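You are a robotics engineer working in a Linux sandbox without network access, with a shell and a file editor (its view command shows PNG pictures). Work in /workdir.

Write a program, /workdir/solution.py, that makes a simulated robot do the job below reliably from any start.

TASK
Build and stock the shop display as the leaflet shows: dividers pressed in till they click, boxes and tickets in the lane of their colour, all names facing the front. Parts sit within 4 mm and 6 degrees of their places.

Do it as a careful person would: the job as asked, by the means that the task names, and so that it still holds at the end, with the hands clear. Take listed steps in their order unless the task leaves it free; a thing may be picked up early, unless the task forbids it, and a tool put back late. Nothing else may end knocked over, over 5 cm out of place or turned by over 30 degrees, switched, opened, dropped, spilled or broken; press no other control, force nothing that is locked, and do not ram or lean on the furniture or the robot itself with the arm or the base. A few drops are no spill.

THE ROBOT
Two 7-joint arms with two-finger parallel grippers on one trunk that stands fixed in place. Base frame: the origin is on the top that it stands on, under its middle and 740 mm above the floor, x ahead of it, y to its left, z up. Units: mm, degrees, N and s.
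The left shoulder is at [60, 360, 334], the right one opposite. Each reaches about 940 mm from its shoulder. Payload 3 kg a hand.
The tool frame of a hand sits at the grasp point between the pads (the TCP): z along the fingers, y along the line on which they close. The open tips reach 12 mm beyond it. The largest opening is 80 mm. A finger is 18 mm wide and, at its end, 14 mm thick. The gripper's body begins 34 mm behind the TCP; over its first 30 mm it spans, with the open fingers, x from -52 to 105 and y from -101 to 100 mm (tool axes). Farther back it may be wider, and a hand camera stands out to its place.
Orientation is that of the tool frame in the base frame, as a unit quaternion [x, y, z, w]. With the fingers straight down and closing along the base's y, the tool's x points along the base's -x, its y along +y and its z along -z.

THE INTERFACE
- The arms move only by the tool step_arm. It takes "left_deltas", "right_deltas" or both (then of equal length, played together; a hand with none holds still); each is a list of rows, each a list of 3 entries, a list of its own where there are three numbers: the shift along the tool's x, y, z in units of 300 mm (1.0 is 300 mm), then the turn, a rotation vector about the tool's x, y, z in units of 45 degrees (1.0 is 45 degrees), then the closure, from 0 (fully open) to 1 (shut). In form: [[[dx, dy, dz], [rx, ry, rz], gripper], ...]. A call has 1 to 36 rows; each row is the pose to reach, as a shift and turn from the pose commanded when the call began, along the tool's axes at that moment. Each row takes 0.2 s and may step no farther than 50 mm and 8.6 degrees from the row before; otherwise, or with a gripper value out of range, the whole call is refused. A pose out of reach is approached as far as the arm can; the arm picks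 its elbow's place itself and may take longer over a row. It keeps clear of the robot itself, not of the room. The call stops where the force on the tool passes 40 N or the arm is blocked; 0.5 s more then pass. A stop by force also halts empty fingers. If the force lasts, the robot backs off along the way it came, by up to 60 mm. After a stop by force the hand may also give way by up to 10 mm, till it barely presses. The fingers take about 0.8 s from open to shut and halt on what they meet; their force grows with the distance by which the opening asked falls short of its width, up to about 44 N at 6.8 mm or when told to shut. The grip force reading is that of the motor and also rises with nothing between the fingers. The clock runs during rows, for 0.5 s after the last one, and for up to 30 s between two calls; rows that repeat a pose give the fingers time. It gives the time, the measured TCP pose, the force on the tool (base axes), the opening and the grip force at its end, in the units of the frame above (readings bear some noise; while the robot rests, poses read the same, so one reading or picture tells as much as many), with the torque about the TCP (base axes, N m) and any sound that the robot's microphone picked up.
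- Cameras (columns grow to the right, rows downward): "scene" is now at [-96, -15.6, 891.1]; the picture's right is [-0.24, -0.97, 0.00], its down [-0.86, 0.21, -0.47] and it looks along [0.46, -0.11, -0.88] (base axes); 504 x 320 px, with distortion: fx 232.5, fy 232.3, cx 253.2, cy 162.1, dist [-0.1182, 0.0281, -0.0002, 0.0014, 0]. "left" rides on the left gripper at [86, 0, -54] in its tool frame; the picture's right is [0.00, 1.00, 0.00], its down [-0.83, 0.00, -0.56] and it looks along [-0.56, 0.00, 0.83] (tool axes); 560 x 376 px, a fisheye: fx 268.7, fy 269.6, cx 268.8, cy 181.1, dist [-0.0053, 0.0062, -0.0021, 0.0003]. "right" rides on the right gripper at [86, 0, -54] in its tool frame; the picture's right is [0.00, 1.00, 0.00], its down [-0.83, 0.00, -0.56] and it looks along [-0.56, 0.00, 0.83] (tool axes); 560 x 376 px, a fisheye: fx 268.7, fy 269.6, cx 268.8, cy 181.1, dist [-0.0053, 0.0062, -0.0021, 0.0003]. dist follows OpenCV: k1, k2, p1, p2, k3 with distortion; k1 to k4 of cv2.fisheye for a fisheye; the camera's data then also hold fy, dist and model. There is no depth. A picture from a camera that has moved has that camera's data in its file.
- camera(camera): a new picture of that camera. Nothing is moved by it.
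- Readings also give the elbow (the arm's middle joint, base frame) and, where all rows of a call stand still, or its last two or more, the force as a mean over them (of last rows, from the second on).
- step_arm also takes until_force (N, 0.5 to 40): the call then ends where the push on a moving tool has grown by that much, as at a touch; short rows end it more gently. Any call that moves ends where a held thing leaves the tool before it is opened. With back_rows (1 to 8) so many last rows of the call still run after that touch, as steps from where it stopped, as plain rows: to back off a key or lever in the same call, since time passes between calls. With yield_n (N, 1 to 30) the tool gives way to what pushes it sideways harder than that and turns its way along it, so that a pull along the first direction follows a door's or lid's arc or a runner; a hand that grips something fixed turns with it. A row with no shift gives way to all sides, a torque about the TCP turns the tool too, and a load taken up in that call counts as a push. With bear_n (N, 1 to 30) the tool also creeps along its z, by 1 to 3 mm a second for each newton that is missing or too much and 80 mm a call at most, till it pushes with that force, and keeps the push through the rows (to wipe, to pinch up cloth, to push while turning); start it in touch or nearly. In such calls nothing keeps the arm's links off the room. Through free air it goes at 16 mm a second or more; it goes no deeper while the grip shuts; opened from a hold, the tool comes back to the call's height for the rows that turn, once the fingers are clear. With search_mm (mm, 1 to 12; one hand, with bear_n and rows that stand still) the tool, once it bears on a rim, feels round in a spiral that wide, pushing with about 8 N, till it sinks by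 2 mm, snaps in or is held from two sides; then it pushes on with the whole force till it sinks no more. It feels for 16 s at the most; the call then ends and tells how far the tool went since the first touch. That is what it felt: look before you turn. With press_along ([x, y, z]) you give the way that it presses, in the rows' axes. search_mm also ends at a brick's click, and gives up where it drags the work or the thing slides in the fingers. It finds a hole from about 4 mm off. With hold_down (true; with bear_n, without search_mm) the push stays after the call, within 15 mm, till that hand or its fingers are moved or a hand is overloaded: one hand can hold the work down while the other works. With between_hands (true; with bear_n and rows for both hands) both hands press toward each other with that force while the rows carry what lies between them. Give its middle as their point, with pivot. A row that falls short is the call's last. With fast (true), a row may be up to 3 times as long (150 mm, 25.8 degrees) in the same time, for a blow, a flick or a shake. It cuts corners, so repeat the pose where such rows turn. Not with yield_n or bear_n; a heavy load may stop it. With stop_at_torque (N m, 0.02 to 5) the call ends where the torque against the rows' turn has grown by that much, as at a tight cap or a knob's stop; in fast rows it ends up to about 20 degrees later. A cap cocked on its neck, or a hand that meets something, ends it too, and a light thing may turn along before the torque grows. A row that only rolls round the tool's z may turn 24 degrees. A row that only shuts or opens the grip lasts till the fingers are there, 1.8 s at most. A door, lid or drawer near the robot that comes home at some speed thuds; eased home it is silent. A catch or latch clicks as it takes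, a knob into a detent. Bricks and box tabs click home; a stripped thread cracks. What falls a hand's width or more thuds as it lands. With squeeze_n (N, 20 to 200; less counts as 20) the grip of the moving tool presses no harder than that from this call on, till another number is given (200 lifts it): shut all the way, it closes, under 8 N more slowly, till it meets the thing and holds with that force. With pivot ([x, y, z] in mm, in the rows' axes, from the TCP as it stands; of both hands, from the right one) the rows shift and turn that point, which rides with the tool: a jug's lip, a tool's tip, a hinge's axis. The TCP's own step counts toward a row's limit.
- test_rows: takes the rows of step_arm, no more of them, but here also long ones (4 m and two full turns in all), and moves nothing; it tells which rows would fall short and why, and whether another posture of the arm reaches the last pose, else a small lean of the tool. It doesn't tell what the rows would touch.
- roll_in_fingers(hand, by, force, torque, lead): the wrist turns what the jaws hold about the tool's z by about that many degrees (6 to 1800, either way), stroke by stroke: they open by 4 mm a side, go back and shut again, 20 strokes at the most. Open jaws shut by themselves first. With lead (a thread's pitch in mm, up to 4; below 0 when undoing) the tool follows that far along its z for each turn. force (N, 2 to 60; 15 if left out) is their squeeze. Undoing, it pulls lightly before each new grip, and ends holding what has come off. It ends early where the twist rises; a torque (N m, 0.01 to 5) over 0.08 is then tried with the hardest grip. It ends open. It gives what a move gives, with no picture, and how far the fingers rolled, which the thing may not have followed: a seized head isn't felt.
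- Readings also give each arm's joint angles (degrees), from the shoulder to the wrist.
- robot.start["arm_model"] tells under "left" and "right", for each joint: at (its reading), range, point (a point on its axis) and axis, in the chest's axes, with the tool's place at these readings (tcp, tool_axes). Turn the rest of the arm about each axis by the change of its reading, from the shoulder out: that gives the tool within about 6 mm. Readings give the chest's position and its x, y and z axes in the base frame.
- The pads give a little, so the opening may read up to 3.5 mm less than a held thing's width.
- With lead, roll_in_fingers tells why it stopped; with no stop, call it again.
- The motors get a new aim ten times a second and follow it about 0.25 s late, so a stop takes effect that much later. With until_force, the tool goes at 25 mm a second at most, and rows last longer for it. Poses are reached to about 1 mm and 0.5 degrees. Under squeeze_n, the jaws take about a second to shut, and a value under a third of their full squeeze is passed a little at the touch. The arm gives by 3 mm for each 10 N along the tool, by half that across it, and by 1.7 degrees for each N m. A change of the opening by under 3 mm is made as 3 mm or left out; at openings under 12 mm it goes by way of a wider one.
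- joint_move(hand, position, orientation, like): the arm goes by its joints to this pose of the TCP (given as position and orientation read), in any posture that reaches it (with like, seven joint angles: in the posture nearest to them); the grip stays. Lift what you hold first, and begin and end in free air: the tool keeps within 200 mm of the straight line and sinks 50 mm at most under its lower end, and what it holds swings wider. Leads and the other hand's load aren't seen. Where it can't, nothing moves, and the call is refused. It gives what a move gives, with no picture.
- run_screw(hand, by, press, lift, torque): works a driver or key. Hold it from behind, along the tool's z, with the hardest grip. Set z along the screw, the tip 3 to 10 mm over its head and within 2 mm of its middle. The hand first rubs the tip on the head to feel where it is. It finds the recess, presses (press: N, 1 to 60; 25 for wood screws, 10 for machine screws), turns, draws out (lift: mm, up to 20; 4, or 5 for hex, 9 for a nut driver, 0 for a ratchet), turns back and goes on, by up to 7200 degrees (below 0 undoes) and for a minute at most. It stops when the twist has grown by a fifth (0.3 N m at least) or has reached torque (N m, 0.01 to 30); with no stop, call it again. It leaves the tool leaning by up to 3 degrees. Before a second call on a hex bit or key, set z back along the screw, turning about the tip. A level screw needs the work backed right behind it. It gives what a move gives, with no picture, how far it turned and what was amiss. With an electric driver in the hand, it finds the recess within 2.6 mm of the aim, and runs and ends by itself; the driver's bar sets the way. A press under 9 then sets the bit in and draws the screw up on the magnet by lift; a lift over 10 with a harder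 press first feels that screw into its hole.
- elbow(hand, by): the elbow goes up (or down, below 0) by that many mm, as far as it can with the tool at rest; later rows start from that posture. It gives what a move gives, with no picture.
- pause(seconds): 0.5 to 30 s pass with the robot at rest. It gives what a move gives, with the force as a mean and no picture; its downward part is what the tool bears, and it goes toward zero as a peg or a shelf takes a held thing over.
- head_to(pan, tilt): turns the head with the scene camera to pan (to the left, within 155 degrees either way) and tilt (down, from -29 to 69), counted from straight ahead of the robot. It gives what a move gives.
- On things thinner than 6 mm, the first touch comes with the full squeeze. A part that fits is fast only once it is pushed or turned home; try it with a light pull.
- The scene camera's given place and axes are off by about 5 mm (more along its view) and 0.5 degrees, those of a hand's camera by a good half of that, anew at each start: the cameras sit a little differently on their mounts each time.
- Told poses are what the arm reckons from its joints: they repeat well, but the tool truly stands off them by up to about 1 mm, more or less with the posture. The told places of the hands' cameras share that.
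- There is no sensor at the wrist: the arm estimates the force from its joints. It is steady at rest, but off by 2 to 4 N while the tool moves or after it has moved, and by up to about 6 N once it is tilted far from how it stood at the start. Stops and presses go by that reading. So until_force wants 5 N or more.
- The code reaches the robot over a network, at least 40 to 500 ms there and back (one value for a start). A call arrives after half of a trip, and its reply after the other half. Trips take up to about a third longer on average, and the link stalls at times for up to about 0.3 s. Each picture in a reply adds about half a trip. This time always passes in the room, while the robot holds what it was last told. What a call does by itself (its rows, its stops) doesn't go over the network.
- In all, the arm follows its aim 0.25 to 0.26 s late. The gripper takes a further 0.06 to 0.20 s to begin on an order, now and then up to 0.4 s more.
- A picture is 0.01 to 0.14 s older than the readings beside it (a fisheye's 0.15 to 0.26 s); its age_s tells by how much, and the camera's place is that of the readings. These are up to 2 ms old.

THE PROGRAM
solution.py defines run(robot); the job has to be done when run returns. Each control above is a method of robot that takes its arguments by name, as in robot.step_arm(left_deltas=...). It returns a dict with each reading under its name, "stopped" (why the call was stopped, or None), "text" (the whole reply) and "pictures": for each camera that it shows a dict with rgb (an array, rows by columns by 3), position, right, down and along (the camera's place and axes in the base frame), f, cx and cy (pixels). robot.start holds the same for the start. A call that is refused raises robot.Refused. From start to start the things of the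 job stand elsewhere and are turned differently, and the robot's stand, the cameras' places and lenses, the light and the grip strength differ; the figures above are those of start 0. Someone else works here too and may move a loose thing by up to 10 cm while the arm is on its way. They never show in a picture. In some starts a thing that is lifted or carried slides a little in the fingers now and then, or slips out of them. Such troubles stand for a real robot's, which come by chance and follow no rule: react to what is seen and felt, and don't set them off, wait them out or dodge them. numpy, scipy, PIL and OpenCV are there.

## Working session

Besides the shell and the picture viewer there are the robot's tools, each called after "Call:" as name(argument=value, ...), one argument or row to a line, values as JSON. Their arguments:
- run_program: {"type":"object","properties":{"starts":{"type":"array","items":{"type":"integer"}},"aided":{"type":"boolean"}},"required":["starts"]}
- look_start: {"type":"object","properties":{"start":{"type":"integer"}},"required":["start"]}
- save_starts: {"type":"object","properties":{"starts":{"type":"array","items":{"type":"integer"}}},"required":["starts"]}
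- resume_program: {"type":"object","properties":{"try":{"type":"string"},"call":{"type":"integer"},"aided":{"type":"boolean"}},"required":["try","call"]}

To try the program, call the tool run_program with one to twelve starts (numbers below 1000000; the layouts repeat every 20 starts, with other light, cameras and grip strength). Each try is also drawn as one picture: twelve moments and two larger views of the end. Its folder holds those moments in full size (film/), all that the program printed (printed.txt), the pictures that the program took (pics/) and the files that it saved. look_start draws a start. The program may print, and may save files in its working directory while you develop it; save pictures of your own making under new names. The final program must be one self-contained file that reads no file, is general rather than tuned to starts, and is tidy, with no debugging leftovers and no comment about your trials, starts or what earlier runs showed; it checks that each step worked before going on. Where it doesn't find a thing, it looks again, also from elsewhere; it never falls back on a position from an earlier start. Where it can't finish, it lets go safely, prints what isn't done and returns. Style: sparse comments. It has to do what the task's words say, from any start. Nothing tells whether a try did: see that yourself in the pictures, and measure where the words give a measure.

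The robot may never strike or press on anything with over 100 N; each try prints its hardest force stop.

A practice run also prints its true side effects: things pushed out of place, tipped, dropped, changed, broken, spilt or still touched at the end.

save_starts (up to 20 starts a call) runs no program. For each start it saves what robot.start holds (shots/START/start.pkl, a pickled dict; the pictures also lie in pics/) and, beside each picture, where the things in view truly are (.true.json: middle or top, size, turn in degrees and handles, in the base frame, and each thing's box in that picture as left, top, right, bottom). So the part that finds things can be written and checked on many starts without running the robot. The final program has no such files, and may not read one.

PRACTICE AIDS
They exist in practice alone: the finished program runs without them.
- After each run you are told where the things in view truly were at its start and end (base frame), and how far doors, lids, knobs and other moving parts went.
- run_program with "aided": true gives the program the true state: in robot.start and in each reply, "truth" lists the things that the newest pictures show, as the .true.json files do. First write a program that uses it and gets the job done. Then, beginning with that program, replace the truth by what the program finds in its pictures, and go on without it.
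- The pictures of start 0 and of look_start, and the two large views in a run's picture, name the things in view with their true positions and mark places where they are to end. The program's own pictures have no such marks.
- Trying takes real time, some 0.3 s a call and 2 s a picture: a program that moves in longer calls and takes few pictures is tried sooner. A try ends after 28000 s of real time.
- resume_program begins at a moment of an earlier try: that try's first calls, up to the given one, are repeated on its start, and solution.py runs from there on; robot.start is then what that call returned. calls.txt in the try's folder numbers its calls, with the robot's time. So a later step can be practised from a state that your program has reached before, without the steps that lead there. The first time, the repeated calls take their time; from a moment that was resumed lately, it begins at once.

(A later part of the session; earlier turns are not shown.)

```bash
cd /workdir && head -c 29000 src/e_job.py
```

```text
# ---------------------------------------------------------------- the job

# The leaflet's stages. Each step is a kind of part, its colour, and its place on the base.
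STAGES = [[('divider', 'divider', (0, y, 9)) for y in SLOTS],
          [('rail', 'rail', (-42, 0, 9))],
          [('box', c, (-23, y, 21)) for c, y in reversed(LANES.items())],
          [('box', c, (20.3, y, 44.5)) for c, y in reversed(LANES.items())],
          [('panel', 'panel', (42, 0, 9))],
          [('ticket', c, (-45.7, LANES[c], 13)) for c in ('orange', 'teal', 'purple')]]
# Where to look for the kit, from the base: target, heading, pitch and distance of the camera.
SURVEY = {'left': [((20, 240), -130, 55, 290), ((20, 260), -200, 60, 280), ((10, 300), 0, 80, 260),
                   ((10, 190), 20, 70, 260)],
          'right': [((-40, -200), 0, 85, 290), ((0, -320), 0, 75, 300), ((60, -270), 120, 65, 330),
                    ((70, -200), 0, 90, 290)]}
SEARCH = [(-50, 230), (60, 250), (-40, 40), (80, 0), (0, -220), (-180, 120), (0, 380)]
# Parts are aimed toward a chamfer or wall to slide on; a divider lands front first, so its catch takes the push.
BIAS = {'rail': pose(0.7 * X), 'panel': pose(-1.3 * X), 'ticket': pose(1.6 * X, rot(-5.5 * Y)), 'box': np.eye(4),
        'divider': pose(R=rot(-0.9 * Y))}
# Where a part is tried, one place after another, till it goes in.
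ACROSS = [(0, 0), (0, 0), (-0.8, 0), (0.8, 0), (0, 2), (0, -2), (-1.6, 0), (1.6, 0), (0, 4), (0, -4)]
HOPS = [sign * 0.7 * k for k in range(1, 6) for sign in (1, -1)]
NUDGES = {'rail': ACROSS, 'panel': ACROSS, 'box': [(0, 0), (0, 0), (0, 2), (0, -2)],
          'divider': [(0, 0), (0, 0.9), (0, -0.9), (0, 1.8), (0, -1.8), (1, 0.4), (1, -0.4), (-1, 0.4), (-1, -0.4)],
          'ticket': [(0, 0), (0.8, 0), (-0.8, 0), (0, 1.5), (0, -1.5), (1.6, 0), (-1.6, 0)]}
STAND_NUDGES = {'ticket': [(x, 0) for x in (0, 1.2, -1.2, 2.4, -2.4, 3.6, -3.6)], 'box': [(0, 0)], 'rail': [(0, 0)],
                'divider': [(0, 0), (0, 1.5), (0, -1.5)], 'panel': [(0, 0), (0, 0), (1.5, 0), (-1.5, 0)]}
SQUEEZE = {'box': 20, 'ticket': 20}
# A part that stops less than this above its seat is in: on a stand, and in the display.
SHORT = {'divider': (9, 4.5), 'rail': (25, 9), 'panel': (9, 8), 'box': (25, 21), 'ticket': (7, 2.5)}
LEVER = 40
LONG, DEEP = ('rail', 'panel'), ('divider', 'box', 'panel')


class Job:
    def __init__(self, robot):
        self.robot = robot
        self.left, self.right = self.arms = [Arm(robot, 'left'), Arm(robot, 'right')]
        self.bench = Bench(self.arms)
        self.planner = Planner(self.bench)
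        self.active, self.done = None, []

    def undone(self):
        return [str(Thing(step[0], None, step[1])) for stage in STAGES for step in stage if step not in self.done]

    # Getting about

    def follow(self, arm, goal):
        for path in self.bench.paths(arm, arm.aim, goal, max(arm.opening, arm.asked), arm.load, arm.hold):
            if arm.manages(path[1:-3] + [goal]):
                return arm.play(arm.through(path))
        if self.step_aside(arm):
            return self.follow(arm, goal)
        raise Blocked(f'no free way for the {arm.name} hand')

    def step_aside(self, arm):
        """Frees a hand that cannot rise from where it is; False if there is no need or no way."""
        if arm.manages([shifted(arm.aim, 50 * Z)]):
            return False
        for x, y, z in ((0, 40, 20), (20, 20, 20), (15, 0, 30), (0, 80, 20), (40, 40, 40)):
            aside = shifted(arm.aim, (x, y * arm.side, z))
            room = min(self.bench.room(hand(round(arm.opening)), T, [arm.load]) for T in arm.line(arm.aim, aside, 8))
            if room > 1 and arm.manages([aside, shifted(aside, 80 * Z)]):
                note('aside', x, y, z)
                arm.move(aside)
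                return True
        return False

    def swing(self, arm, goal):
        if np.linalg.norm(arm.aim - goal) > 1:
            if arm.aim[2, 3] < 275:
                try:
                    self.follow(arm, arm.above(arm.aim))
                except Blocked:
                    self.follow(arm, arm.outward(at_height(arm.aim, 300)))
            arm.swing(goal)

    def engage(self, arm, goal=None):
        """One arm works at a time. It turns toward a far goal by its joints: straight moves let the elbow sag."""
        if self.active not in (None, arm):
            self.swing(self.active, self.active.home)
        self.active = arm
        if goal is not None and not arm.load:
            turn = arm.bearing(arm.above(goal)) - arm.bearing(arm.above(arm.aim))
            if arm.sag > 25 or abs(turn) > 30 or arm.bearing(arm.aim) > 120:
                self.swing(arm, arm.above(goal))

    def travel(self, arm, goal):
        self.engage(arm, goal)
        self.follow(arm, goal)

    def look(self, arm):
        view = arm.look()
        if arm.wood is not None:
            self.bench.note_bare(view)
        return view

    def tour(self, arm, wishes):
        """Takes those of the wished views that the arm can get to."""
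        views = []
        for wish in wishes:
            goal = self.bench.vantage(arm, *wish)
            if goal is not None:
                with suppress(Blocked):
                    self.travel(arm, goal)
                    views.append(self.look(arm))
        return views

    # Finding things

    def find_base(self):
        for arm in self.arms:
            arm.move(at_height(arm.aim, 320))
            arm.swing(arm.aloft(20 * arm.side))
        for pan, tilt in ((None, None), (0, 62), (25, 55), (-25, 55)):
            if pan is not None:
                self.robot.head_to(pan=pan, tilt=tilt)
            T = spot_base(View(self.robot.camera(camera='scene')['pictures']['scene']))
            if T is not None:
                return self.bench.lay_out(T)
        raise Trouble('the base is not in sight')

    def calibrate(self, arm):
        """Finds the base and the error of the camera's mount together, from three sides."""
        bench = self.bench
        for turn in (0, 20, -20):
            target = bench.base.pose[:3, 3] + 25 * Z
            views = self.tour(arm, [(target, turn - arm.side * yaw, down, 200)
                                    for yaw, down in ((0, 85), (90, 55), (180, 65))])
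            arm.mount_error = np.eye(4)
            base = fit(bench.base, views[:1], [], [9, 9, 0.01, 0.01, 0.01, 4], 3)
            for searches in (2, 0):
                base = fit(base, views, [], [3, 3, 0.5, 0.1, 0.1, 0.7], searches, arm)
            note('calibrate', arm.name, base.pose[:3, 3], base.quality, arm.mount_error[:3, 3])
            if len(views) == 3 and base.quality > 0.6:
                arm.base = base.pose
                bench.lay_out(base.pose)
                ring = carry(base.pose, grid(np.arange(-90, 91, 10), [-125, -115, 115, 125], [0]))
                arm.wood = np.median(np.concatenate(
                    [sample(v.hue, v.project(ring[v.shows(ring, [base])])) for v in views]), 0)[:2]
                for view in views:
                    bench.note_bare(view)
                return views
        raise Trouble('the base cannot be made out')

    def take_stock(self, views, lo, hi, kinds=GRIPS):
        """Checks the known parts against the views, and looks between lo and hi for those that are missing."""
        bench = self.bench
        for thing in [t for t in bench.things if not t.placed]:
            if ((thing.middle > lo) & (thing.middle < hi))[:2].all():
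                seen = fit(thing, views, bench.others(thing), looseness(thing) / 2)
                if seen.absent:
                    note('gone', str(thing))
                    bench.things.remove(thing)
                elif seen.seen > 100 and seen.quality > 0.65 and np.linalg.norm(seen.middle - thing.middle) > 4:
                    note('shifted', str(thing), seen.middle - thing.middle, seen.quality, truth(thing), truth(seen))
                    thing.pose = seen.pose
        for part in KIT:
            if bench.missing(*part) and part[0] in kinds:
                furniture = bench.fixed + bench.furniture[:1]
                for thing in detect(*part, views, bench.others(), furniture, lo, hi, bench.missing(*part)):
                    thing.handled = part in bench.touched
                    misses = sum(np.linalg.norm(thing.middle - place) < 15 for place in bench.phantoms)
                    if thing.quality > 0.8 or misses < (1 if thing.quality < 0.6 else 3):
                        bench.things.append(thing)
        for thing in bench.things:
            if thing.kind in PRINT and not thing.placed and thing.plain < 0.25:
                thing.plain = read_print(thing, views, bench.others(thing))
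            bench.note_holder(thing)
        note('stock', [(str(t), t.middle.round(), round(heading(t.pose)), round(t.quality, 2), round(t.plain, 2)) for t in bench.things if not t.placed and ((t.middle > lo) & (t.middle < hi))[:2].all()])

    def is_gone(self, thing, views):
        return fit(thing, views, self.bench.others(thing), looseness(thing) / 2).absent

    def survey(self, arm, views, kinds):
        centre = self.bench.base.pose
        wishes = [(carry(centre, (*at, 20)), *how) for at, *how in SURVEY[arm.name]]
        views = views + self.tour(arm, wishes)
        corners = carry(centre, grid([-170, 210], [-110 * arm.side, 470 * arm.side], [0]))
        self.take_stock(views, corners.min(0), corners.max(0), kinds)

    def nearer_arm(self, point):
        return self.left if point[1] > self.bench.base.middle[1] + 90 else self.right

    def study(self, thing, arm=None):
        """Close views of a thing's two faces."""
        across = thing.pose[:3, 1 if thing.kind != 'divider' or not thing.upright else 0]
        yaw = np.degrees(np.arctan2(-across[0], across[1]))
        return self.tour(arm or self.nearer_arm(thing.middle),
                         [(thing.middle, yaw + turn, down, 170) for turn, down in ((15, 55), (165, 55), (-60, 70))])

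    def find_front(self, thing):
        views, others = self.study(thing), self.bench.others(thing)
        seen = settle(thing, views, others)
        if views and thing.handled and seen.quality < 0.8:
            around = self.bench.fixed + self.bench.furniture[:1], thing.middle - 70, thing.middle + 70
            for other in detect(thing.kind, thing.colour, views, others, *around, 1):
                if other.quality > seen.quality + 0.1:
                    seen, thing.plain = other, 0
        if thing.kind in PRINT:
            seen.plain = read_print(seen, views, others)
        note('front', str(thing), thing.plain, seen.plain, seen.quality, rotvec(seen.pose @ inv(thing.pose)), truth(seen))
        if seen.plain < min(thing.plain, 0.25):
            seen = fit(thing, views, others, looseness(thing), 2)
        if seen.quality > 0.4:
            thing.pose, thing.shape, thing.plain = seen.pose, seen.shape, max(seen.plain, thing.plain)
        thing.studied = True

    def look_around(self, point, distance=240):
        """Takes stock near a point, from three sides."""
        arm = self.nearer_arm(point)
        target = np.r_[point[:2], 30]
        middle = arm.split(pose(target, DOWN))
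        views = self.tour(arm, [(target, middle[1] - middle[2] + turn, down, distance)
                                for turn, down in ((-110, 65), (0, 75), (110, 65))])
        if views:
            self.take_stock(views, target - 170, target + 170)
        return views

    def track_base(self, arm):
        """Finds the base again, in case it has been pushed."""
        bench = self.bench
        views = self.tour(arm, [(bench.base.middle, -arm.side * yaw, 60, 200) for yaw in (0, 90, 180)])
        base = fit(bench.base.at(arm.base), views, bench.things, [6, 6, 0.01, 0.01, 0.01, 3], 3)
        note('track', base.pose[:3, 3] - arm.base[:3, 3], rotvec(base.pose @ inv(arm.base)), base.quality, base.seen)
        if base.quality > 0.55:
            bench.move_base(base.pose @ inv(arm.base))

    def get_ready(self):
        self.find_base()
        self.bench.barred = [Thing('unseen', self.bench.base.pose)]
        for arm, kinds in ((self.left, ('box', 'ticket')), (self.right, GRIPS)):
            self.survey(arm, self.calibrate(arm)[:1], kinds)
        self.bench.barred = []
        for part in KIT:
            self.search(*part, 2)

    def search(self, kind, colour, count=None):
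        """Looks over the board, place by place, while such a part is missing."""
        side = 1 if kind in ('box', 'ticket') else -1
        for x, y in SEARCH[:count]:
            if self.bench.missing(kind, colour):
                self.look_around(carry(self.bench.frame, (x, side * y, 0)), 220)

    def in_pocket(self, colour, goal):
        """The pose of the ticket that stands in or on that pocket, read from the front; None if there is none."""
        for arm in self.arms:
            ticket = Thing('ticket', arm.base @ inv(self.bench.base.pose) @ goal, colour)
            for view in self.tour(arm, [(ticket.middle, 0, 45, 170)]):
                shift = face_shift(ticket, view)
                note('pocket', colour, arm.name, shift, truth(ticket))
                if shift:
                    return goal @ pose(shift)
        return None

    def find(self, kind, colour, goal):
        if kind == 'ticket' and (kind, colour) in self.bench.touched:
            ticket, *_ = self.bench.loose(kind, colour) + [Thing(kind, goal, colour)]
            unsure = ticket.distance(goal[:3, 3]) < 25 and not ticket.studied
            if unsure and (T := self.in_pocket(colour, goal)) is not None:
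                ticket.pose, ticket.plain, ticket.handled, ticket.studied = T, 1, True, True
                if ticket not in self.bench.things:
                    self.bench.things.append(ticket)
        self.search(kind, colour, 3 if self.bench.loose(kind, colour) else None)
        found = self.bench.loose(kind, colour)
        if not found:
            raise Trouble('it is nowhere to be seen')
        for thing in found:
            if not thing.studied and (thing.plain < 0.25 or thing.handled):
                self.find_front(thing)
        return found

    # Handling

    def workable(self, move):
        """Whether there is a way for the move that the arm can follow."""
        arm, grip = move.arm, move.grip
        start, end = move.taking(move.start), move.target @ grip.pose
        high, lifted = arm.outward(raised(start, 55)), shifted(start, Z * (22 + LEVER * bool(move.askew)))
        self.engage(arm, high)
        if not grip.width:
            return arm.manages([high, start, end])
        if not arm.manages([high, start]):
            return False
        hover = end if move.handed else shifted(end, Z * HOVER[move.thing.kind])
        paths = self.bench.paths(arm, lifted, hover, grip.width, move.thing, grip.pose)
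        return any(arm.manages([high, lifted, *path[1:-3], hover, end, arm.outward(raised(end, 55))])
                   for path in islice(paths, 8))

    def next_plan(self, things, goal):
        things = sorted(things, key=lambda t: (not t.upright, np.linalg.norm(t.middle - goal[:3, 3])))
        for plan in self.planner.plans(things, goal):
            if all(self.workable(move) for move in reversed(plan)):
                return plan[:1 + [move.handed for move in plan].index(False)]
        raise Trouble('no hand can get at it')

    def approach(self, move):
        """Brings the hand over a thing, and checks that it and its neighbours are where they were."""
        arm, thing, bench = move.arm, move.thing, self.bench
        arm.asked = move.opening
        for _ in range(3):
            tool = move.taking(thing.pose)
            depth = max(thing.heights[1] - tool[2, 3], 0)
            self.travel(arm, arm.outward(raised(tool, depth + 38)))
            views = [self.look(arm)]
            seen = fit(thing, views, bench.others(thing), looseness(thing) / 2)
            note('pick', str(thing), arm.name, move.grip.pose[:3, 3], move.askew, rotvec(tool @ inv(pose(R=DOWN))).round(), 'moved', seen.middle - thing.middle, rotvec(seen.pose @ inv(thing.pose)), round(seen.quality, 2), round(seen.seen), truth(seen))
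            if seen.quality < 0.45:
                seen = fit(thing, views + self.study(thing, arm), bench.others(thing), looseness(thing), 2)
                if seen.quality < 0.45:
                    bench.things.remove(thing)
                    bench.phantoms.append(thing.middle)
                    raise Trouble(f'the {thing} is not where it was')
                self.travel(arm, arm.outward(raised(move.taking(seen.pose), depth + 38)))
            shift = np.linalg.norm(seen.middle - thing.middle)
            thing.pose = seen.pose
            bench.note_holder(thing)
            if shift < 4:
                break
        if thing.kind == 'rail' and thing.upright:
            self.check_pockets(thing, views)
        for other in bench.others(thing, bench.base):
            if not other.placed and other.distance(thing.middle) < 150 and self.is_gone(other, views):
                over = arm.aim
                if self.is_gone(other, self.study(other, arm)):
                    bench.things.remove(other)
                    raise Trouble(f'the {other} is not where it was')
                self.travel(arm, over)
        arm.move(raised(move.taking(thing.pose), depth + 18))

    def check_pockets(self, rail, views):
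        """Which side the rail's pockets are on shows best from straight above."""
        seen = settle(rail, views, self.bench.others(rail))
        note('pockets', seen.plain, round(angle(seen.pose[:3, 0], rail.pose[:3, 0])))
        if seen.plain > max(rail.plain / 2, 0.2):
            rail.plain = max(rail.plain, seen.plain)
            if angle(seen.pose[:3, 0], rail.pose[:3, 0]) > 90:
                rail.pose = seen.pose
                raise Trouble('the rail is the other way round')

    def sweep(self, move):
        arm, thing = move.arm, move.thing
        way, tool = (move.target - move.start)[:3, 3], move.taking(thing.pose)
        self.planner.swept.append((thing.middle, way))
        thing.handled, thing.studied = True, False
        self.bench.touched.add((thing.kind, thing.colour))
        for goal in (tool, tool, shifted(tool, way), shifted(tool, way)):
            if arm.tool[2, 3] < tool[2, 3] + 2 or goal is tool:
                arm.move(goal, step=3, until_force=8, touching=True)
            note('sweep', str(thing), way, arm.tool[:3, 3], arm.force, truth(thing))
        back = shifted(arm.aim, -3 * unit(way))
        thing.pose = laid_flat(thing.at(shifted(thing.pose, (back - tool)[:3, 3] * (1, 1, 0))), True).pose
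        arm.move(back, arm.outward(raised(back, 60)), step=15, touching=True)
        self.look_around(thing.middle, 190)

    def grasp(self, move):
        arm, thing, grip = move.arm, move.thing, move.grip
        tool = backed(move.taking(thing.pose), -grip.sink)
        for _ in range(2):
            arm.move(tool, step=1.5 if grip.sink else 35, until_force=9, touching=True)
            short = np.linalg.norm((arm.tool - tool)[:3, 3])
            if short < 2.5:
                break
        if short > 2.5 + 2 * grip.sink:
            raise Trouble(f'the fingers met something beside the {thing}')
        off = inv(move.taking(thing.pose)) @ arm.tool
        thing.handled = True
        self.bench.touched.add((thing.kind, thing.colour))
        if move.askew:
            arm.grip(0, squeeze_n=20)
            note('askew', arm.opening, arm.force, truth(thing))
            arm.move(shifted(arm.aim, Z * LEVER), step=5, touching=True)
        arm.grip(0, squeeze_n=SQUEEZE.get(thing.kind, 200))
        note('grasp', str(thing), arm.name, grip.width, arm.opening, arm.force, truth(thing))
        if not max(grip.width - 4.5, 1.5) < arm.opening < grip.width + 3:
            if arm.opening < 1.5:
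                self.bench.things.remove(thing)
                self.bench.phantoms.append(thing.middle)
            arm.grip(move.opening)
            raise Trouble(f'the fingers missed the {thing}')
        # The pads square the part up and centre it.
        arm.hold = grip.pose @ pose(off[:3, 3] * (1, 0, 1), rot(Y * rotvec(off)[1]))
        arm.load, arm.width, arm.origin, arm.heard = thing, arm.opening, None, ''
        thing.shape, thing.studied = SHAPES[thing.kind], False

    def bring(self, arm, T):
        """Lifts the load and carries it to T."""
        arm.move(shifted(arm.aim, Z * 22), step=10)
        self.travel(arm, T @ arm.hold)
        if not arm.holds():
            raise Trouble(f'the {arm.load} slipped out')
        arm.load.pose = arm.tool @ inv(arm.hold)

    def hand_over(self, giving, taking):
        giver, taker, thing, bench = giving.arm, taking.arm, giving.thing, self.bench
        self.bring(giver, giving.target)
        bench.barred = [Thing('hand', giver.tool, shape=hand(round(giver.opening)))]
        self.active, taker.asked = taker, taking.opening
        try:
            self.travel(taker, backed(thing.pose @ taking.grip.pose, 55))
            views, others = [self.look(taker)], bench.others(thing) + bench.barred
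            seen = fit(thing, views, others, twists_about(thing.shape.middle, np.eye(3), [1.5] * 6))
            note('pass', str(thing), taker.name, taking.grip.pose[:3, 3], seen.middle - thing.middle, rotvec(seen.pose @ inv(thing.pose)), round(seen.quality, 2), round(seen.seen), truth(seen), truth(thing))
            if seen.quality > 0.5:
                thing.pose = seen.pose
                if thing.kind == 'ticket' and thing.plain < 0.25:
                    thing.plain = read_print(seen, views, others)
                    turn = inv(thing.pose) @ seen.pose
                    if not np.allclose(turn, np.eye(4)):
                        giver.hold, giver.origin = inv(turn) @ giver.hold, None
                        raise Trouble(f'the {thing} is the other way round')
            taker.move(backed(thing.pose @ taking.grip.pose, 35))
            self.grasp(taking)
        finally:
            spare, self.active = (giver, taker) if taker.load else (taker, giver)
            bench.barred, spare.load = [], None
            spare.grip(min(spare.opening + 14, 80))
            away = backed(spare.aim, 70)
            spare.move(away, spare.outward(at_height(away, max(away[2, 3], 280))), step=20, touching=True)
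            spare.swing(spare.home)

    def check_hold(self, arm, view, short):
        """Checks the load. Of one that stopped short, it measures how it sits in the fingers."""
        if not arm.holds():
            raise Trouble(f'the {arm.load} slipped out')
        load, others = arm.load, self.bench.others(arm.load)
        load.pose = arm.tool @ inv(arm.hold)
        note('held', str(load), truth(load))
        freedom = twists_about(arm.hold[:3, 3], arm.hold[:3, :3], [1.5, 0.3, 1.2, 0.3, 2, 0.3])
        seen = fit(load, [view], others, freedom)
        slid = fit(load.at(shifted(load.pose, -Z * short)), [view], others, freedom)
        note('hold', str(load), *[((t.middle - load.middle).round(1).tolist(), rotvec(t.pose @ inv(load.pose)).round().tolist(), round(t.quality, 2), round(t.evidence)) for t in (seen, slid)])
        if 0 < short < 26 and load.kind in DEEP and slid.quality > max(seen.quality + 0.15, 0.6):
            load.pose = slid.pose
        elif short and (load.kind in LONG and seen.quality > 0.5 or load.kind == 'box' and seen.quality > 0.7):
            load.pose = seen.pose
        arm.hold = inv(load.pose) @ arm.tool

    def sight(self, arm, view):
        """The base's pose as this view shows it. While much of it is bare, one view also tells if it has moved."""
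        bench = self.bench
        base = fit(bench.base.at(arm.base), [view], bench.things, [0.7, 0.7, 0.5, 0.1, 0.1, 0.2], 0)
        if arm.load.kind not in ('panel', 'ticket'):
            moved = fit(bench.base.at(arm.base), [view], bench.things, [3, 3, 0.3, 0.1, 0.1, 1], 2)
            if moved.quality > max(base.quality + 0.12, 0.6):
                note('BASE MOVED', moved.pose[:3, 3] - arm.base[:3, 3], base.quality, moved.quality)
                bench.move_base(moved.pose @ inv(arm.base))
                base = moved
        note('base', base.pose[:3, 3] - arm.base[:3, 3], rotvec(base.pose), round(base.quality, 2), round(base.seen))
        if base.seen > 120 and base.quality < 0.3:
            raise Misfit('the base has moved')
        return base.pose

    def put(self, arm, target, final):
        kind, place = arm.load.kind, inv(self.bench.base.pose) @ target
        self.bring(arm, shifted(target, Z * HOVER[kind]))
        short, stops, snapping = 0, [], final and kind == 'divider'
        for nudge in NUDGES[kind] if final else STAND_NUDGES[kind]:
            view = self.look(arm)
            self.check_hold(arm, view, short)
            seat = self.sight(arm, view) @ place @ BIAS[kind] if final else target
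            short = self.lower(arm, seat @ pose((*nudge, 0)), final, HOVER[kind])
            if final and kind in LONG:
                short = self.find_notches(arm, seat @ pose((*nudge, 0)), short)
            clicked = snapping and short < 26 and self.press(arm, 22)
            stops.append(short)
            # In its holder, a divider that has slid down in the fingers stops equally high wherever it is tried.
            level = kind == 'divider' and not final and len(stops) > 2 and np.ptp(stops) < 1.5 and short < 12
            if clicked or level or short < SHORT[kind][final]:
                break
            arm.move(shifted(arm.aim, Z * (target[2, 3] + HOVER[kind] - (arm.aim @ inv(arm.hold))[2, 3])), step=12)
        else:
            if kind == 'rail':
                arm.load.plain = 0
            raise Misfit(f'the {arm.load} does not go in')
        self.let_go(arm, seat)
        if snapping and not clicked:
            self.press_divider(arm, seat)
        if final and kind == 'ticket':
            self.straighten(seat @ inv(BIAS[kind]))

    def find_notches(self, arm, seat, short):
        """Hops a rail or panel that stands in the dividers' slots sideways, till its notches drop over them."""
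        for side in HOPS:
            if not SHORT[arm.load.kind][1] <= short < 18:
                break
            note('hop', side)
            arm.move(shifted(arm.aim, 4 * Z), touching=True)
            short = self.lower(arm, seat @ pose(side * Y), True, short + 4)
        return short

    def lower(self, arm, seat, final, height):
        """Feels the load down from that height, and tells how far above its seat it stops."""
        kind, tool = arm.load.kind, seat @ arm.hold
        hanging = kind == 'ticket' and final
        if hanging:
            ahead = shifted(tool, -4 * seat[:3, 0])
            arm.move(shifted(ahead, Z * height))
            arm.move(shifted(ahead, Z * 9), until_force=8)
        arm.move(shifted(tool, Z * (9 if hanging else 18 if kind == 'ticket' else height)), touching=hanging)
        for _ in range(4):
            before = arm.tool[2, 3]
            touched = arm.move(shifted(tool, -Z * (0 if hanging else 5)), step=1.2 if kind == 'ticket' else 35,
                               until_force=6 if kind == 'ticket' else 7, touching=True)
            short = arm.tool[2, 3] - tool[2, 3]
            note('lower', kind, touched, round(short, 1), arm.force, arm.heard)
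            if short < min(SHORT[kind][final], 6) or before - arm.tool[2, 3] < 3 or 'snap' in arm.heard:
                break
        return short

    def press(self, arm, force):
        """Pushes down harder and harder until something clicks."""
        for _ in range(14):
            if 'snap' in arm.heard or 'click' in arm.heard or arm.force[2] > force:
                break
            arm.move(shifted(arm.aim, -Z * (2 if arm.force[2] < 26 else 1)), touching=True)
            note('press', arm.tool[2, 3], arm.force, arm.heard)
        return 'snap' in arm.heard or 'click' in arm.heard

    def press_divider(self, arm, seat):
        """Presses on the middle of the divider's top edge with the shut fingertips."""
        R = arm.aim[:3, :3]
        tip = fingertip(R, seat[:3, :3] @ (0.34, 0, -1))
        arm.grip(0)
        for x in (0, -8, 8):
            tool = pose(carry(seat, (x, 0, 55 + 0.34 * x)) - tip, R)
            arm.move(shifted(tool, 25 * Z))
            arm.move(shifted(tool, -3 * Z), until_force=7)
            clicked = self.press(arm, 34)
            arm.move(arm.outward(shifted(tool, 45 * Z)), step=15)
            if clicked:
                return
        raise Trouble('the divider does not click')

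    def straighten(self, seat):
        """Tips a ticket that has dropped into its pocket back against the rail, with the shut fingertips."""
        back = seat[:3, 0]
        ways = [(arm, seat[:3, :3] @ grip.pose[:3, :3]) for arm in self.arms for grip in GRIPS['ticket'] if grip.drop]
        ways.sort(key=lambda way: np.linalg.norm(way[1] -
```

```bash
cd /workdir && tail -c +29001 src/e_job.py; cat src/zz_dev.py; cat dev/build.sh
```

```text
 way[0].aim[:3, :3]) + 3 * (way[0] is not self.active))
        for arm, R in ways:
            tool = pose(carry(seat, (-0.8, 0, 26)) - fingertip(R, back), R)
            ahead = shifted(tool, -9 * back)
            if arm.reaches(ahead) and self.bench.room(hand(0), ahead) > 1:
                with suppress(Blocked):
                    self.travel(arm, shifted(ahead, 25 * Z))
                    arm.grip(0)
                    arm.move(ahead, step=10)
                    arm.move(tool, ahead, shifted(ahead, 40 * Z), step=4, touching=True)
                    return
        note('NOT STRAIGHTENED')

    def let_go(self, arm, rest=None):
        if arm.force[2] > 4:
            arm.move(shifted(arm.aim, Z * min(arm.force[2] / 3.3 - 0.5, 8)), touching=True)
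        arm.load.pose = arm.tool @ inv(arm.hold) if rest is None else rest
        gap, arm.load = 5.5 if arm.load.kind == 'ticket' else 10, None
        with suppress(Trouble):
            arm.grip(max(arm.width + gap, 14))
        arm.move(raised(arm.aim, 25), arm.outward(raised(arm.aim, 55)), step=15, touching=True)

    def slide(self, arm, target):
        """Slides the panel along its holder, upright; where a notch catches, it tries a little to one side."""
        start = arm.load.pose
        way = (target - start)[:3, 3] * (1, 1, 0)
        end, foot = shifted(arm.aim, way), carry(start, 7 * Z)
        origin = twist(np.r_[1.5 * Z, rotvec(self.bench.frame @ inv(start))], foot) @ arm.aim
        for side, yaw in ((0, 0), (2, 0), (-2, 0), (0, 1), (0, -1), (4, 0), (-4, 0), (1.5, 1.5), (-1.5, -1.5), (0, 0)):
            line = shifted(origin, side * start[:3, 0]) @ pose(R=rot(origin[2, :3] * yaw))
            done = (arm.tool - line)[:3, 3] @ unit(way)
            arm.move(shifted(line, unit(way) * max(done - 5, 0)), touching=True)
            if not arm.move(shifted(line, way), until_force=9, touching=True):
                arm.move(end, touching=True)
                return self.let_go(arm)
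            note('slide caught', side, arm.tool[:3, 3])
        self.let_go(arm)
        raise Trouble('the panel does not slide')

    def confirm(self, thing, goal, views=None):
        """Checks that a part sits at its goal; before saying no, it looks more closely."""
        seen, others = thing.at(goal), self.bench.others(thing)
        if thing.kind != 'ticket':
            views = views or [self.look(self.active)]
            seen = refit(thing, goal, views, others)
            note('confirm', str(thing), seen.middle - thing.at(goal).middle, rotvec(seen.pose @ inv(goal)), round(seen.quality, 2), round(seen.seen), truth(seen))
            if seen.quality < 0.35 or not seen.sits_at(goal) or thing.kind in LONG:
                seen = refit(thing, goal, views + self.study(thing), others)
                note('closer', str(thing), seen.middle - thing.at(goal).middle, rotvec(seen.pose @ inv(goal)), round(seen.quality, 2), round(seen.seen), truth(seen))
        elif (T := self.in_pocket(thing.colour, goal)) is not None:
            seen.pose, seen.quality, thing.studied = T, 1, True
        thing.placed = seen.quality >= 0.35 and seen.sits_at(goal)
        thing.pose = goal if thing.placed else seen.pose
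        if seen.quality < 0.35:
            self.bench.things.remove(thing)
        if not thing.placed:
            raise Misfit(f'the {thing} does not sit right')

    def advance(self, plan, kind, place):
        """Carries out a plan; True if that puts a part in its place."""
        arm, thing = plan[-1].arm, plan[-1].thing
        self.approach(plan[0])
        if not plan[0].grip.width:
            self.sweep(plan[0])
            return False
        self.grasp(plan[0])
        plan[0].arm.origin = thing.pose if thing.upright or thing.flat else None
        if thing.kind != kind:
            self.slide(arm, plan[0].target)
            self.find_front(thing)
            return False
        for giving, taking in pairwise(plan):
            self.hand_over(giving, taking)
        self.put(arm, plan[-1].target, plan[-1].final)
        if plan[-1].final:
            self.confirm(thing, self.bench.base.pose @ pose(place))
        else:
            thing.handled = not thing.upright
        return plan[-1].final

    def complete(self, stage):
        """Does the steps of a stage. One that gives trouble waits till the others have made room."""
        failures, tries, doubts = Counter(), Counter(), {step: Counter() for step in stage}
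        while steps := [step for step in stage if step not in self.done]:
            step = min(steps, key=lambda s: failures[s] + 2 * all(not t.upright for t in self.bench.loose(*s[:2])))
            kind, colour, place = step
            goal, plan, self.planner.doubts = self.bench.base.pose @ pose(place), [], doubts[step]
            tries[step] += 1
            if failures[step] >= 12 or tries[step] > 24:
                raise Trouble(f'too many attempts with the {Thing(kind, None, colour)} failed')
            note('STEP', step, tries[step])
            try:
                things = self.find(kind, colour, goal)
                home = next((t for t in things if t.sits_at(goal) and kind != 'divider'), None)
                if home:
                    home.pose = goal
                    if kind == 'ticket':
                        self.straighten(goal)
                    home.placed = True
                else:
                    plan = self.next_plan(things, goal)
                if home or self.advance(plan, kind, place):
                    self.done.append(step)
            except Trouble as trouble:
                note('TROUBLE', trouble)
                print(f'Trouble with the {Thing(kind, None, colour)}: {trouble}.')
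                failures[step] += 1 if plan else 3
                for move in plan:
                    doubts[step][move.arm, move.grip] += 1 if isinstance(trouble, Blocked) else 0.5
                with suppress(Trouble):
                    self.empty_hand()
                if isinstance(trouble, Misfit):
                    with suppress(Trouble):
                        self.track_base(self.active)
                suspects = [move.thing for move in plan] + self.bench.loose(kind, colour) + [self.bench.base]
                with suppress(Trouble):
                    self.look_around(suspects[0].middle)
                    self.search(kind, colour, 4)

    def inspect(self):
        """Looks the display over, and strikes off the steps whose parts have been knocked out of place since."""
        bench, arm = self.bench, self.active
        views = self.tour(arm, [(bench.base.middle + 25 * Z, -arm.side * yaw, 60, 190) for yaw in (0, 90, 180)])
        note('inspect')
        for step in [step for step in self.done if step[0] in PRINT]:
            goal = bench.base.pose @ pose(step[2])
            thing = min(bench.things, key=lambda t: np.linalg.norm((t.pose - goal)[:3, 3]))
            try:
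                self.confirm(thing, goal, views)
            except Misfit as trouble:
                print(f'On inspection, {trouble}.')
                self.done.remove(step)

    def empty_hand(self):
        """Sets down what is still held, back in its place or on a bare spot, and lifts the hand."""
        arm, thing = self.active, self.active.load
        arm.play([arm.aim], touching=True)
        if thing and arm.holds() and arm.origin is not None:
            with suppress(Trouble):
                self.put(arm, arm.origin, False)
        if arm.load and arm.holds():
            self.set_down(arm)
        if arm.load:
            thing.pose, arm.load = arm.tool @ inv(arm.hold), None
            self.bench.things.remove(thing)
        arm.move(arm.outward(raised(arm.aim, 50)), step=15, touching=True)

    def set_down(self, arm):
        thing, bench = arm.load, self.bench
        stance = centred(laid_flat(thing.at(pose(R=DOWN) @ inv(arm.hold) if arm.origin is None else arm.origin)))
        for spot in bench.spots(thing, arm.tool[:3, 3], (35, 12)):
            tool = spot @ stance @ arm.hold
            if arm.reaches(tool) and bench.hand_room(thing, tool, round(arm.width) + 10) > 0:
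                with suppress(Trouble):
                    self.bring(arm, shifted(spot @ stance, 40 * Z))
                break
        if arm.holds():
            arm.move(at_height(arm.aim, 12), until_force=7, touching=True)
            self.let_go(arm)


def run(robot):
    job = Job(robot)
    try:
        job.get_ready()
        for _ in range(3):
            for stage in STAGES:
                job.complete(stage)
            job.inspect()
            if not job.undone():
                break
    except Trouble as trouble:
        print(f'Stopped: {trouble}.')
    print(f'Not done: {", ".join(job.undone())}.' if job.undone() else 'The display is built and stocked.')
    if job.active:
        with suppress(Trouble):
            job.swing(job.active, job.active.home)

# ---- dev hook
import pickle as _pickle, traceback as _tb
np.set_printoptions(precision=2, suppress=True, linewidth=200, legacy='1.25')
_run = run
_spy = None
def note(*a):
    with open('notes.txt', 'a') as f: print(f'[{len(_spy.log) - 1}]', *a, file=f)
def truth(t):
    tr = [x for x in _spy.log[-1][2].get('truth', []) if x['name'].endswith(t.kind)]
    if not tr: return ''
    x = min(tr, key=lambda x: np.linalg.norm(t.middle - x['centre']))
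    return f"<err {(t.middle - x['centre']).round(1)} yaw {(heading(t.pose) - x['yaw'] - 90 + 180) % 360 - 180:.0f} tilt {x['tilt']}>"
class _Spy:
    def __init__(s, r): s._r = r; s.start = r.start; s.Refused = r.Refused; s.log = [('start', {}, r.start)]
    def __getattr__(s, n):
        def f(**k):
            try: out = getattr(s._r, n)(**k)
            except s.Refused as e:
                s.log.append((n, k, {'refused': str(e), 'pictures': {}})); note('REFUSED', n, str(e)[:200]); raise
            keep = {a: b for a, b in out.items() if a != 'pictures'}
            keep['pictures'] = {c: {a: (b if a != 'rgb' else cv2.imencode('.png', b)[1]) for a, b in p.items()} for c, p in out['pictures'].items()}
            s.log.append((n, k, keep))
            if out.get('stopped') and 'as much as was asked' not in out['stopped']: note('STOP', out['stopped'])
            if n == 'test_rows' and 'short' in out['text']: note('TEST', out['text'][:130])
            if 'right_elbow' in out:
                s.last = out
                if out['right_elbow'][1] < -450: note('WIDE', out['right_elbow'], out['right_joint angles'])
            return out
        return f
def run(robot):
    global _spy
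    _spy = _Spy(robot)
    try: _run(_spy)
    except SystemExit: pass
    finally: _pickle.dump(_spy.log, open('log.pkl', 'wb'))
_snaps = []
_RESUME = None
_ARM = ('mount_error', 'wood', 'base', 'aim', 'asked')
def _dump(job):
    b = job.bench; f = lambda t: dict({k: v for k, v in vars(t).items() if k != 'shape'}, framed=t.shape is FRAMED_RAIL)
    return _pickle.dumps(dict(frame=b.frame, base=f(b.base), things=[f(t) for t in b.things], holders=[f(t) for t in b.holders], fixed=[f(t) for t in b.fixed], furniture=[f(t) for t in b.furniture], bare=b.bare.astype(np.float16), touched=b.touched,
        arms=[{k: getattr(a, k) for k in _ARM} for a in job.arms], active=job.arms.index(job.active), done=job.done))
def _restore(job, s):
    s = _pickle.loads(s); b = job.bench
    def g(d):
        t = Thing(d['kind'], d['pose'], d['colour'], FRAMED_RAIL if d.get('framed') else None); vars(t).update(d); return t
    b.base = g(s['base']); b.bare = s['bare'].astype(float); b.touched = s.get('touched', set())
    for k in ('things', 'holders'): setattr(b, k, [g(d) for d in s[k]])
    b.frame = s.get('frame', b.base.pose); b.furniture = [Thing('furniture', b.frame), Thing('board', b.frame)]
    for a, d in zip(job.arms, s['arms']): d.pop('home', 0); vars(a).update(d)
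    job.active = job.arms[s['active']]; job.done = s.get('done', [])
_install, _ready, _next, _play, _bring = Job.complete, Job.get_ready, Job.next_plan, Arm.play, Job.bring
_DROPS = globals().get('_DROPS', {})
_drop = dict(left=None, n=0, rng=None, picks=None)
def _inst(job, stage):
    k = STAGES.index(stage)
    if _RESUME and k > _RESUME[2] or k > globals().get('_LAST', 99): raise SystemExit
    try: _install(job, stage)
    except Trouble as t: note('GAVE UP', k, t); raise
def _snap(job, tag):
    _snaps.append((tag, len(_spy.log) - 1 + (_RESUME[3] if _RESUME else 0), _dump(job))); _pickle.dump(_snaps, open('snaps.pkl', 'wb'))
_find, _around = Job.find, Job.look_around
def _fnd(job, *a):
    _snap(job, len(_spy.log) - 1); return _find(job, *a)
def _arnd(job, point, *a):
    _snap(job, ('around', len(_spy.log) - 1, point)); return _around(job, point, *a)
def _nxt(job, things, goal):
    t0 = __import__('time').time(); plan = _next(job, things, goal)
    note('plan', [(str(m.thing), m.arm.name, m.grip.pose[:3, 3].round().tolist(), m.grip.width, m.target[:3, 3].round().tolist()) for m in plan], round(__import__('time').time() - t0))
    return plan
def _rdy(job):
    if _RESUME:
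        _restore(job, __import__('zlib').decompress(__import__('base64').b64decode(_RESUME[1])))
        if _RESUME[4] is not None: job.look_around(np.array(_RESUME[4]))
    else: _ready(job)
def _brng(job, arm, T):
    if _drop['rng'] is None:
        _drop['rng'] = rng = np.random.default_rng(int(100 * sum(_spy.start['left_position']) + _spy.start['time']))
        _drop['picks'] = {k: rng.choice(n[0], n[1], replace=False) if isinstance(n, tuple) else rng.integers(n, size=1) for k, n in _DROPS.items()}
    k = arm.load.kind
    if k in _drop['picks']:
        if 0 in _drop['picks'][k]: _drop['left'] = _drop['rng'].uniform(*globals().get('_SPAN', (50, 260)))
        _drop['picks'][k] -= 1
    try: _bring(job, arm, T)
    finally: _drop['left'] = None
def _ply(arm, path, **o):
    if _drop['left'] is not None and arm.load:
        p = arm.aim[:3, 3]
        for i, T in enumerate(path):
            _drop['left'] -= np.linalg.norm(T[:3, 3] - p); p = T[:3, 3]
            if _drop['left'] < 0:
                _drop['left'] = None; _play(arm, path[:i + 1], touching=True); a = arm.asked
                arm.asked = arm.width + 12; _play(arm, [arm.aim] * 4, touching=True); arm.asked = a; _play(arm, [arm.aim] * 2, touching=True)
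                note('DROPPED', str(arm.load), arm.tool[:3, 3]); raise Trouble('the held thing left the tool')
    return _play(arm, path, **o)
Job.complete, Job.get_ready, Job.find, Job.look_around, Job.next_plan, Job.bring, Arm.play = _inst, _rdy, _fnd, _arnd, _nxt, _brng, _ply
#!/bin/bash
# build.sh [final|extra.py]
cd /workdir
if [ "$1" = final ]; then cat src/[a-y]_*.py | grep -v '^ *note(' > solution.py; else cat src/[a-y]_*.py $1 src/zz_dev.py > solution.py; fi
python -m py_compile solution.py && wc -l solution.py
```

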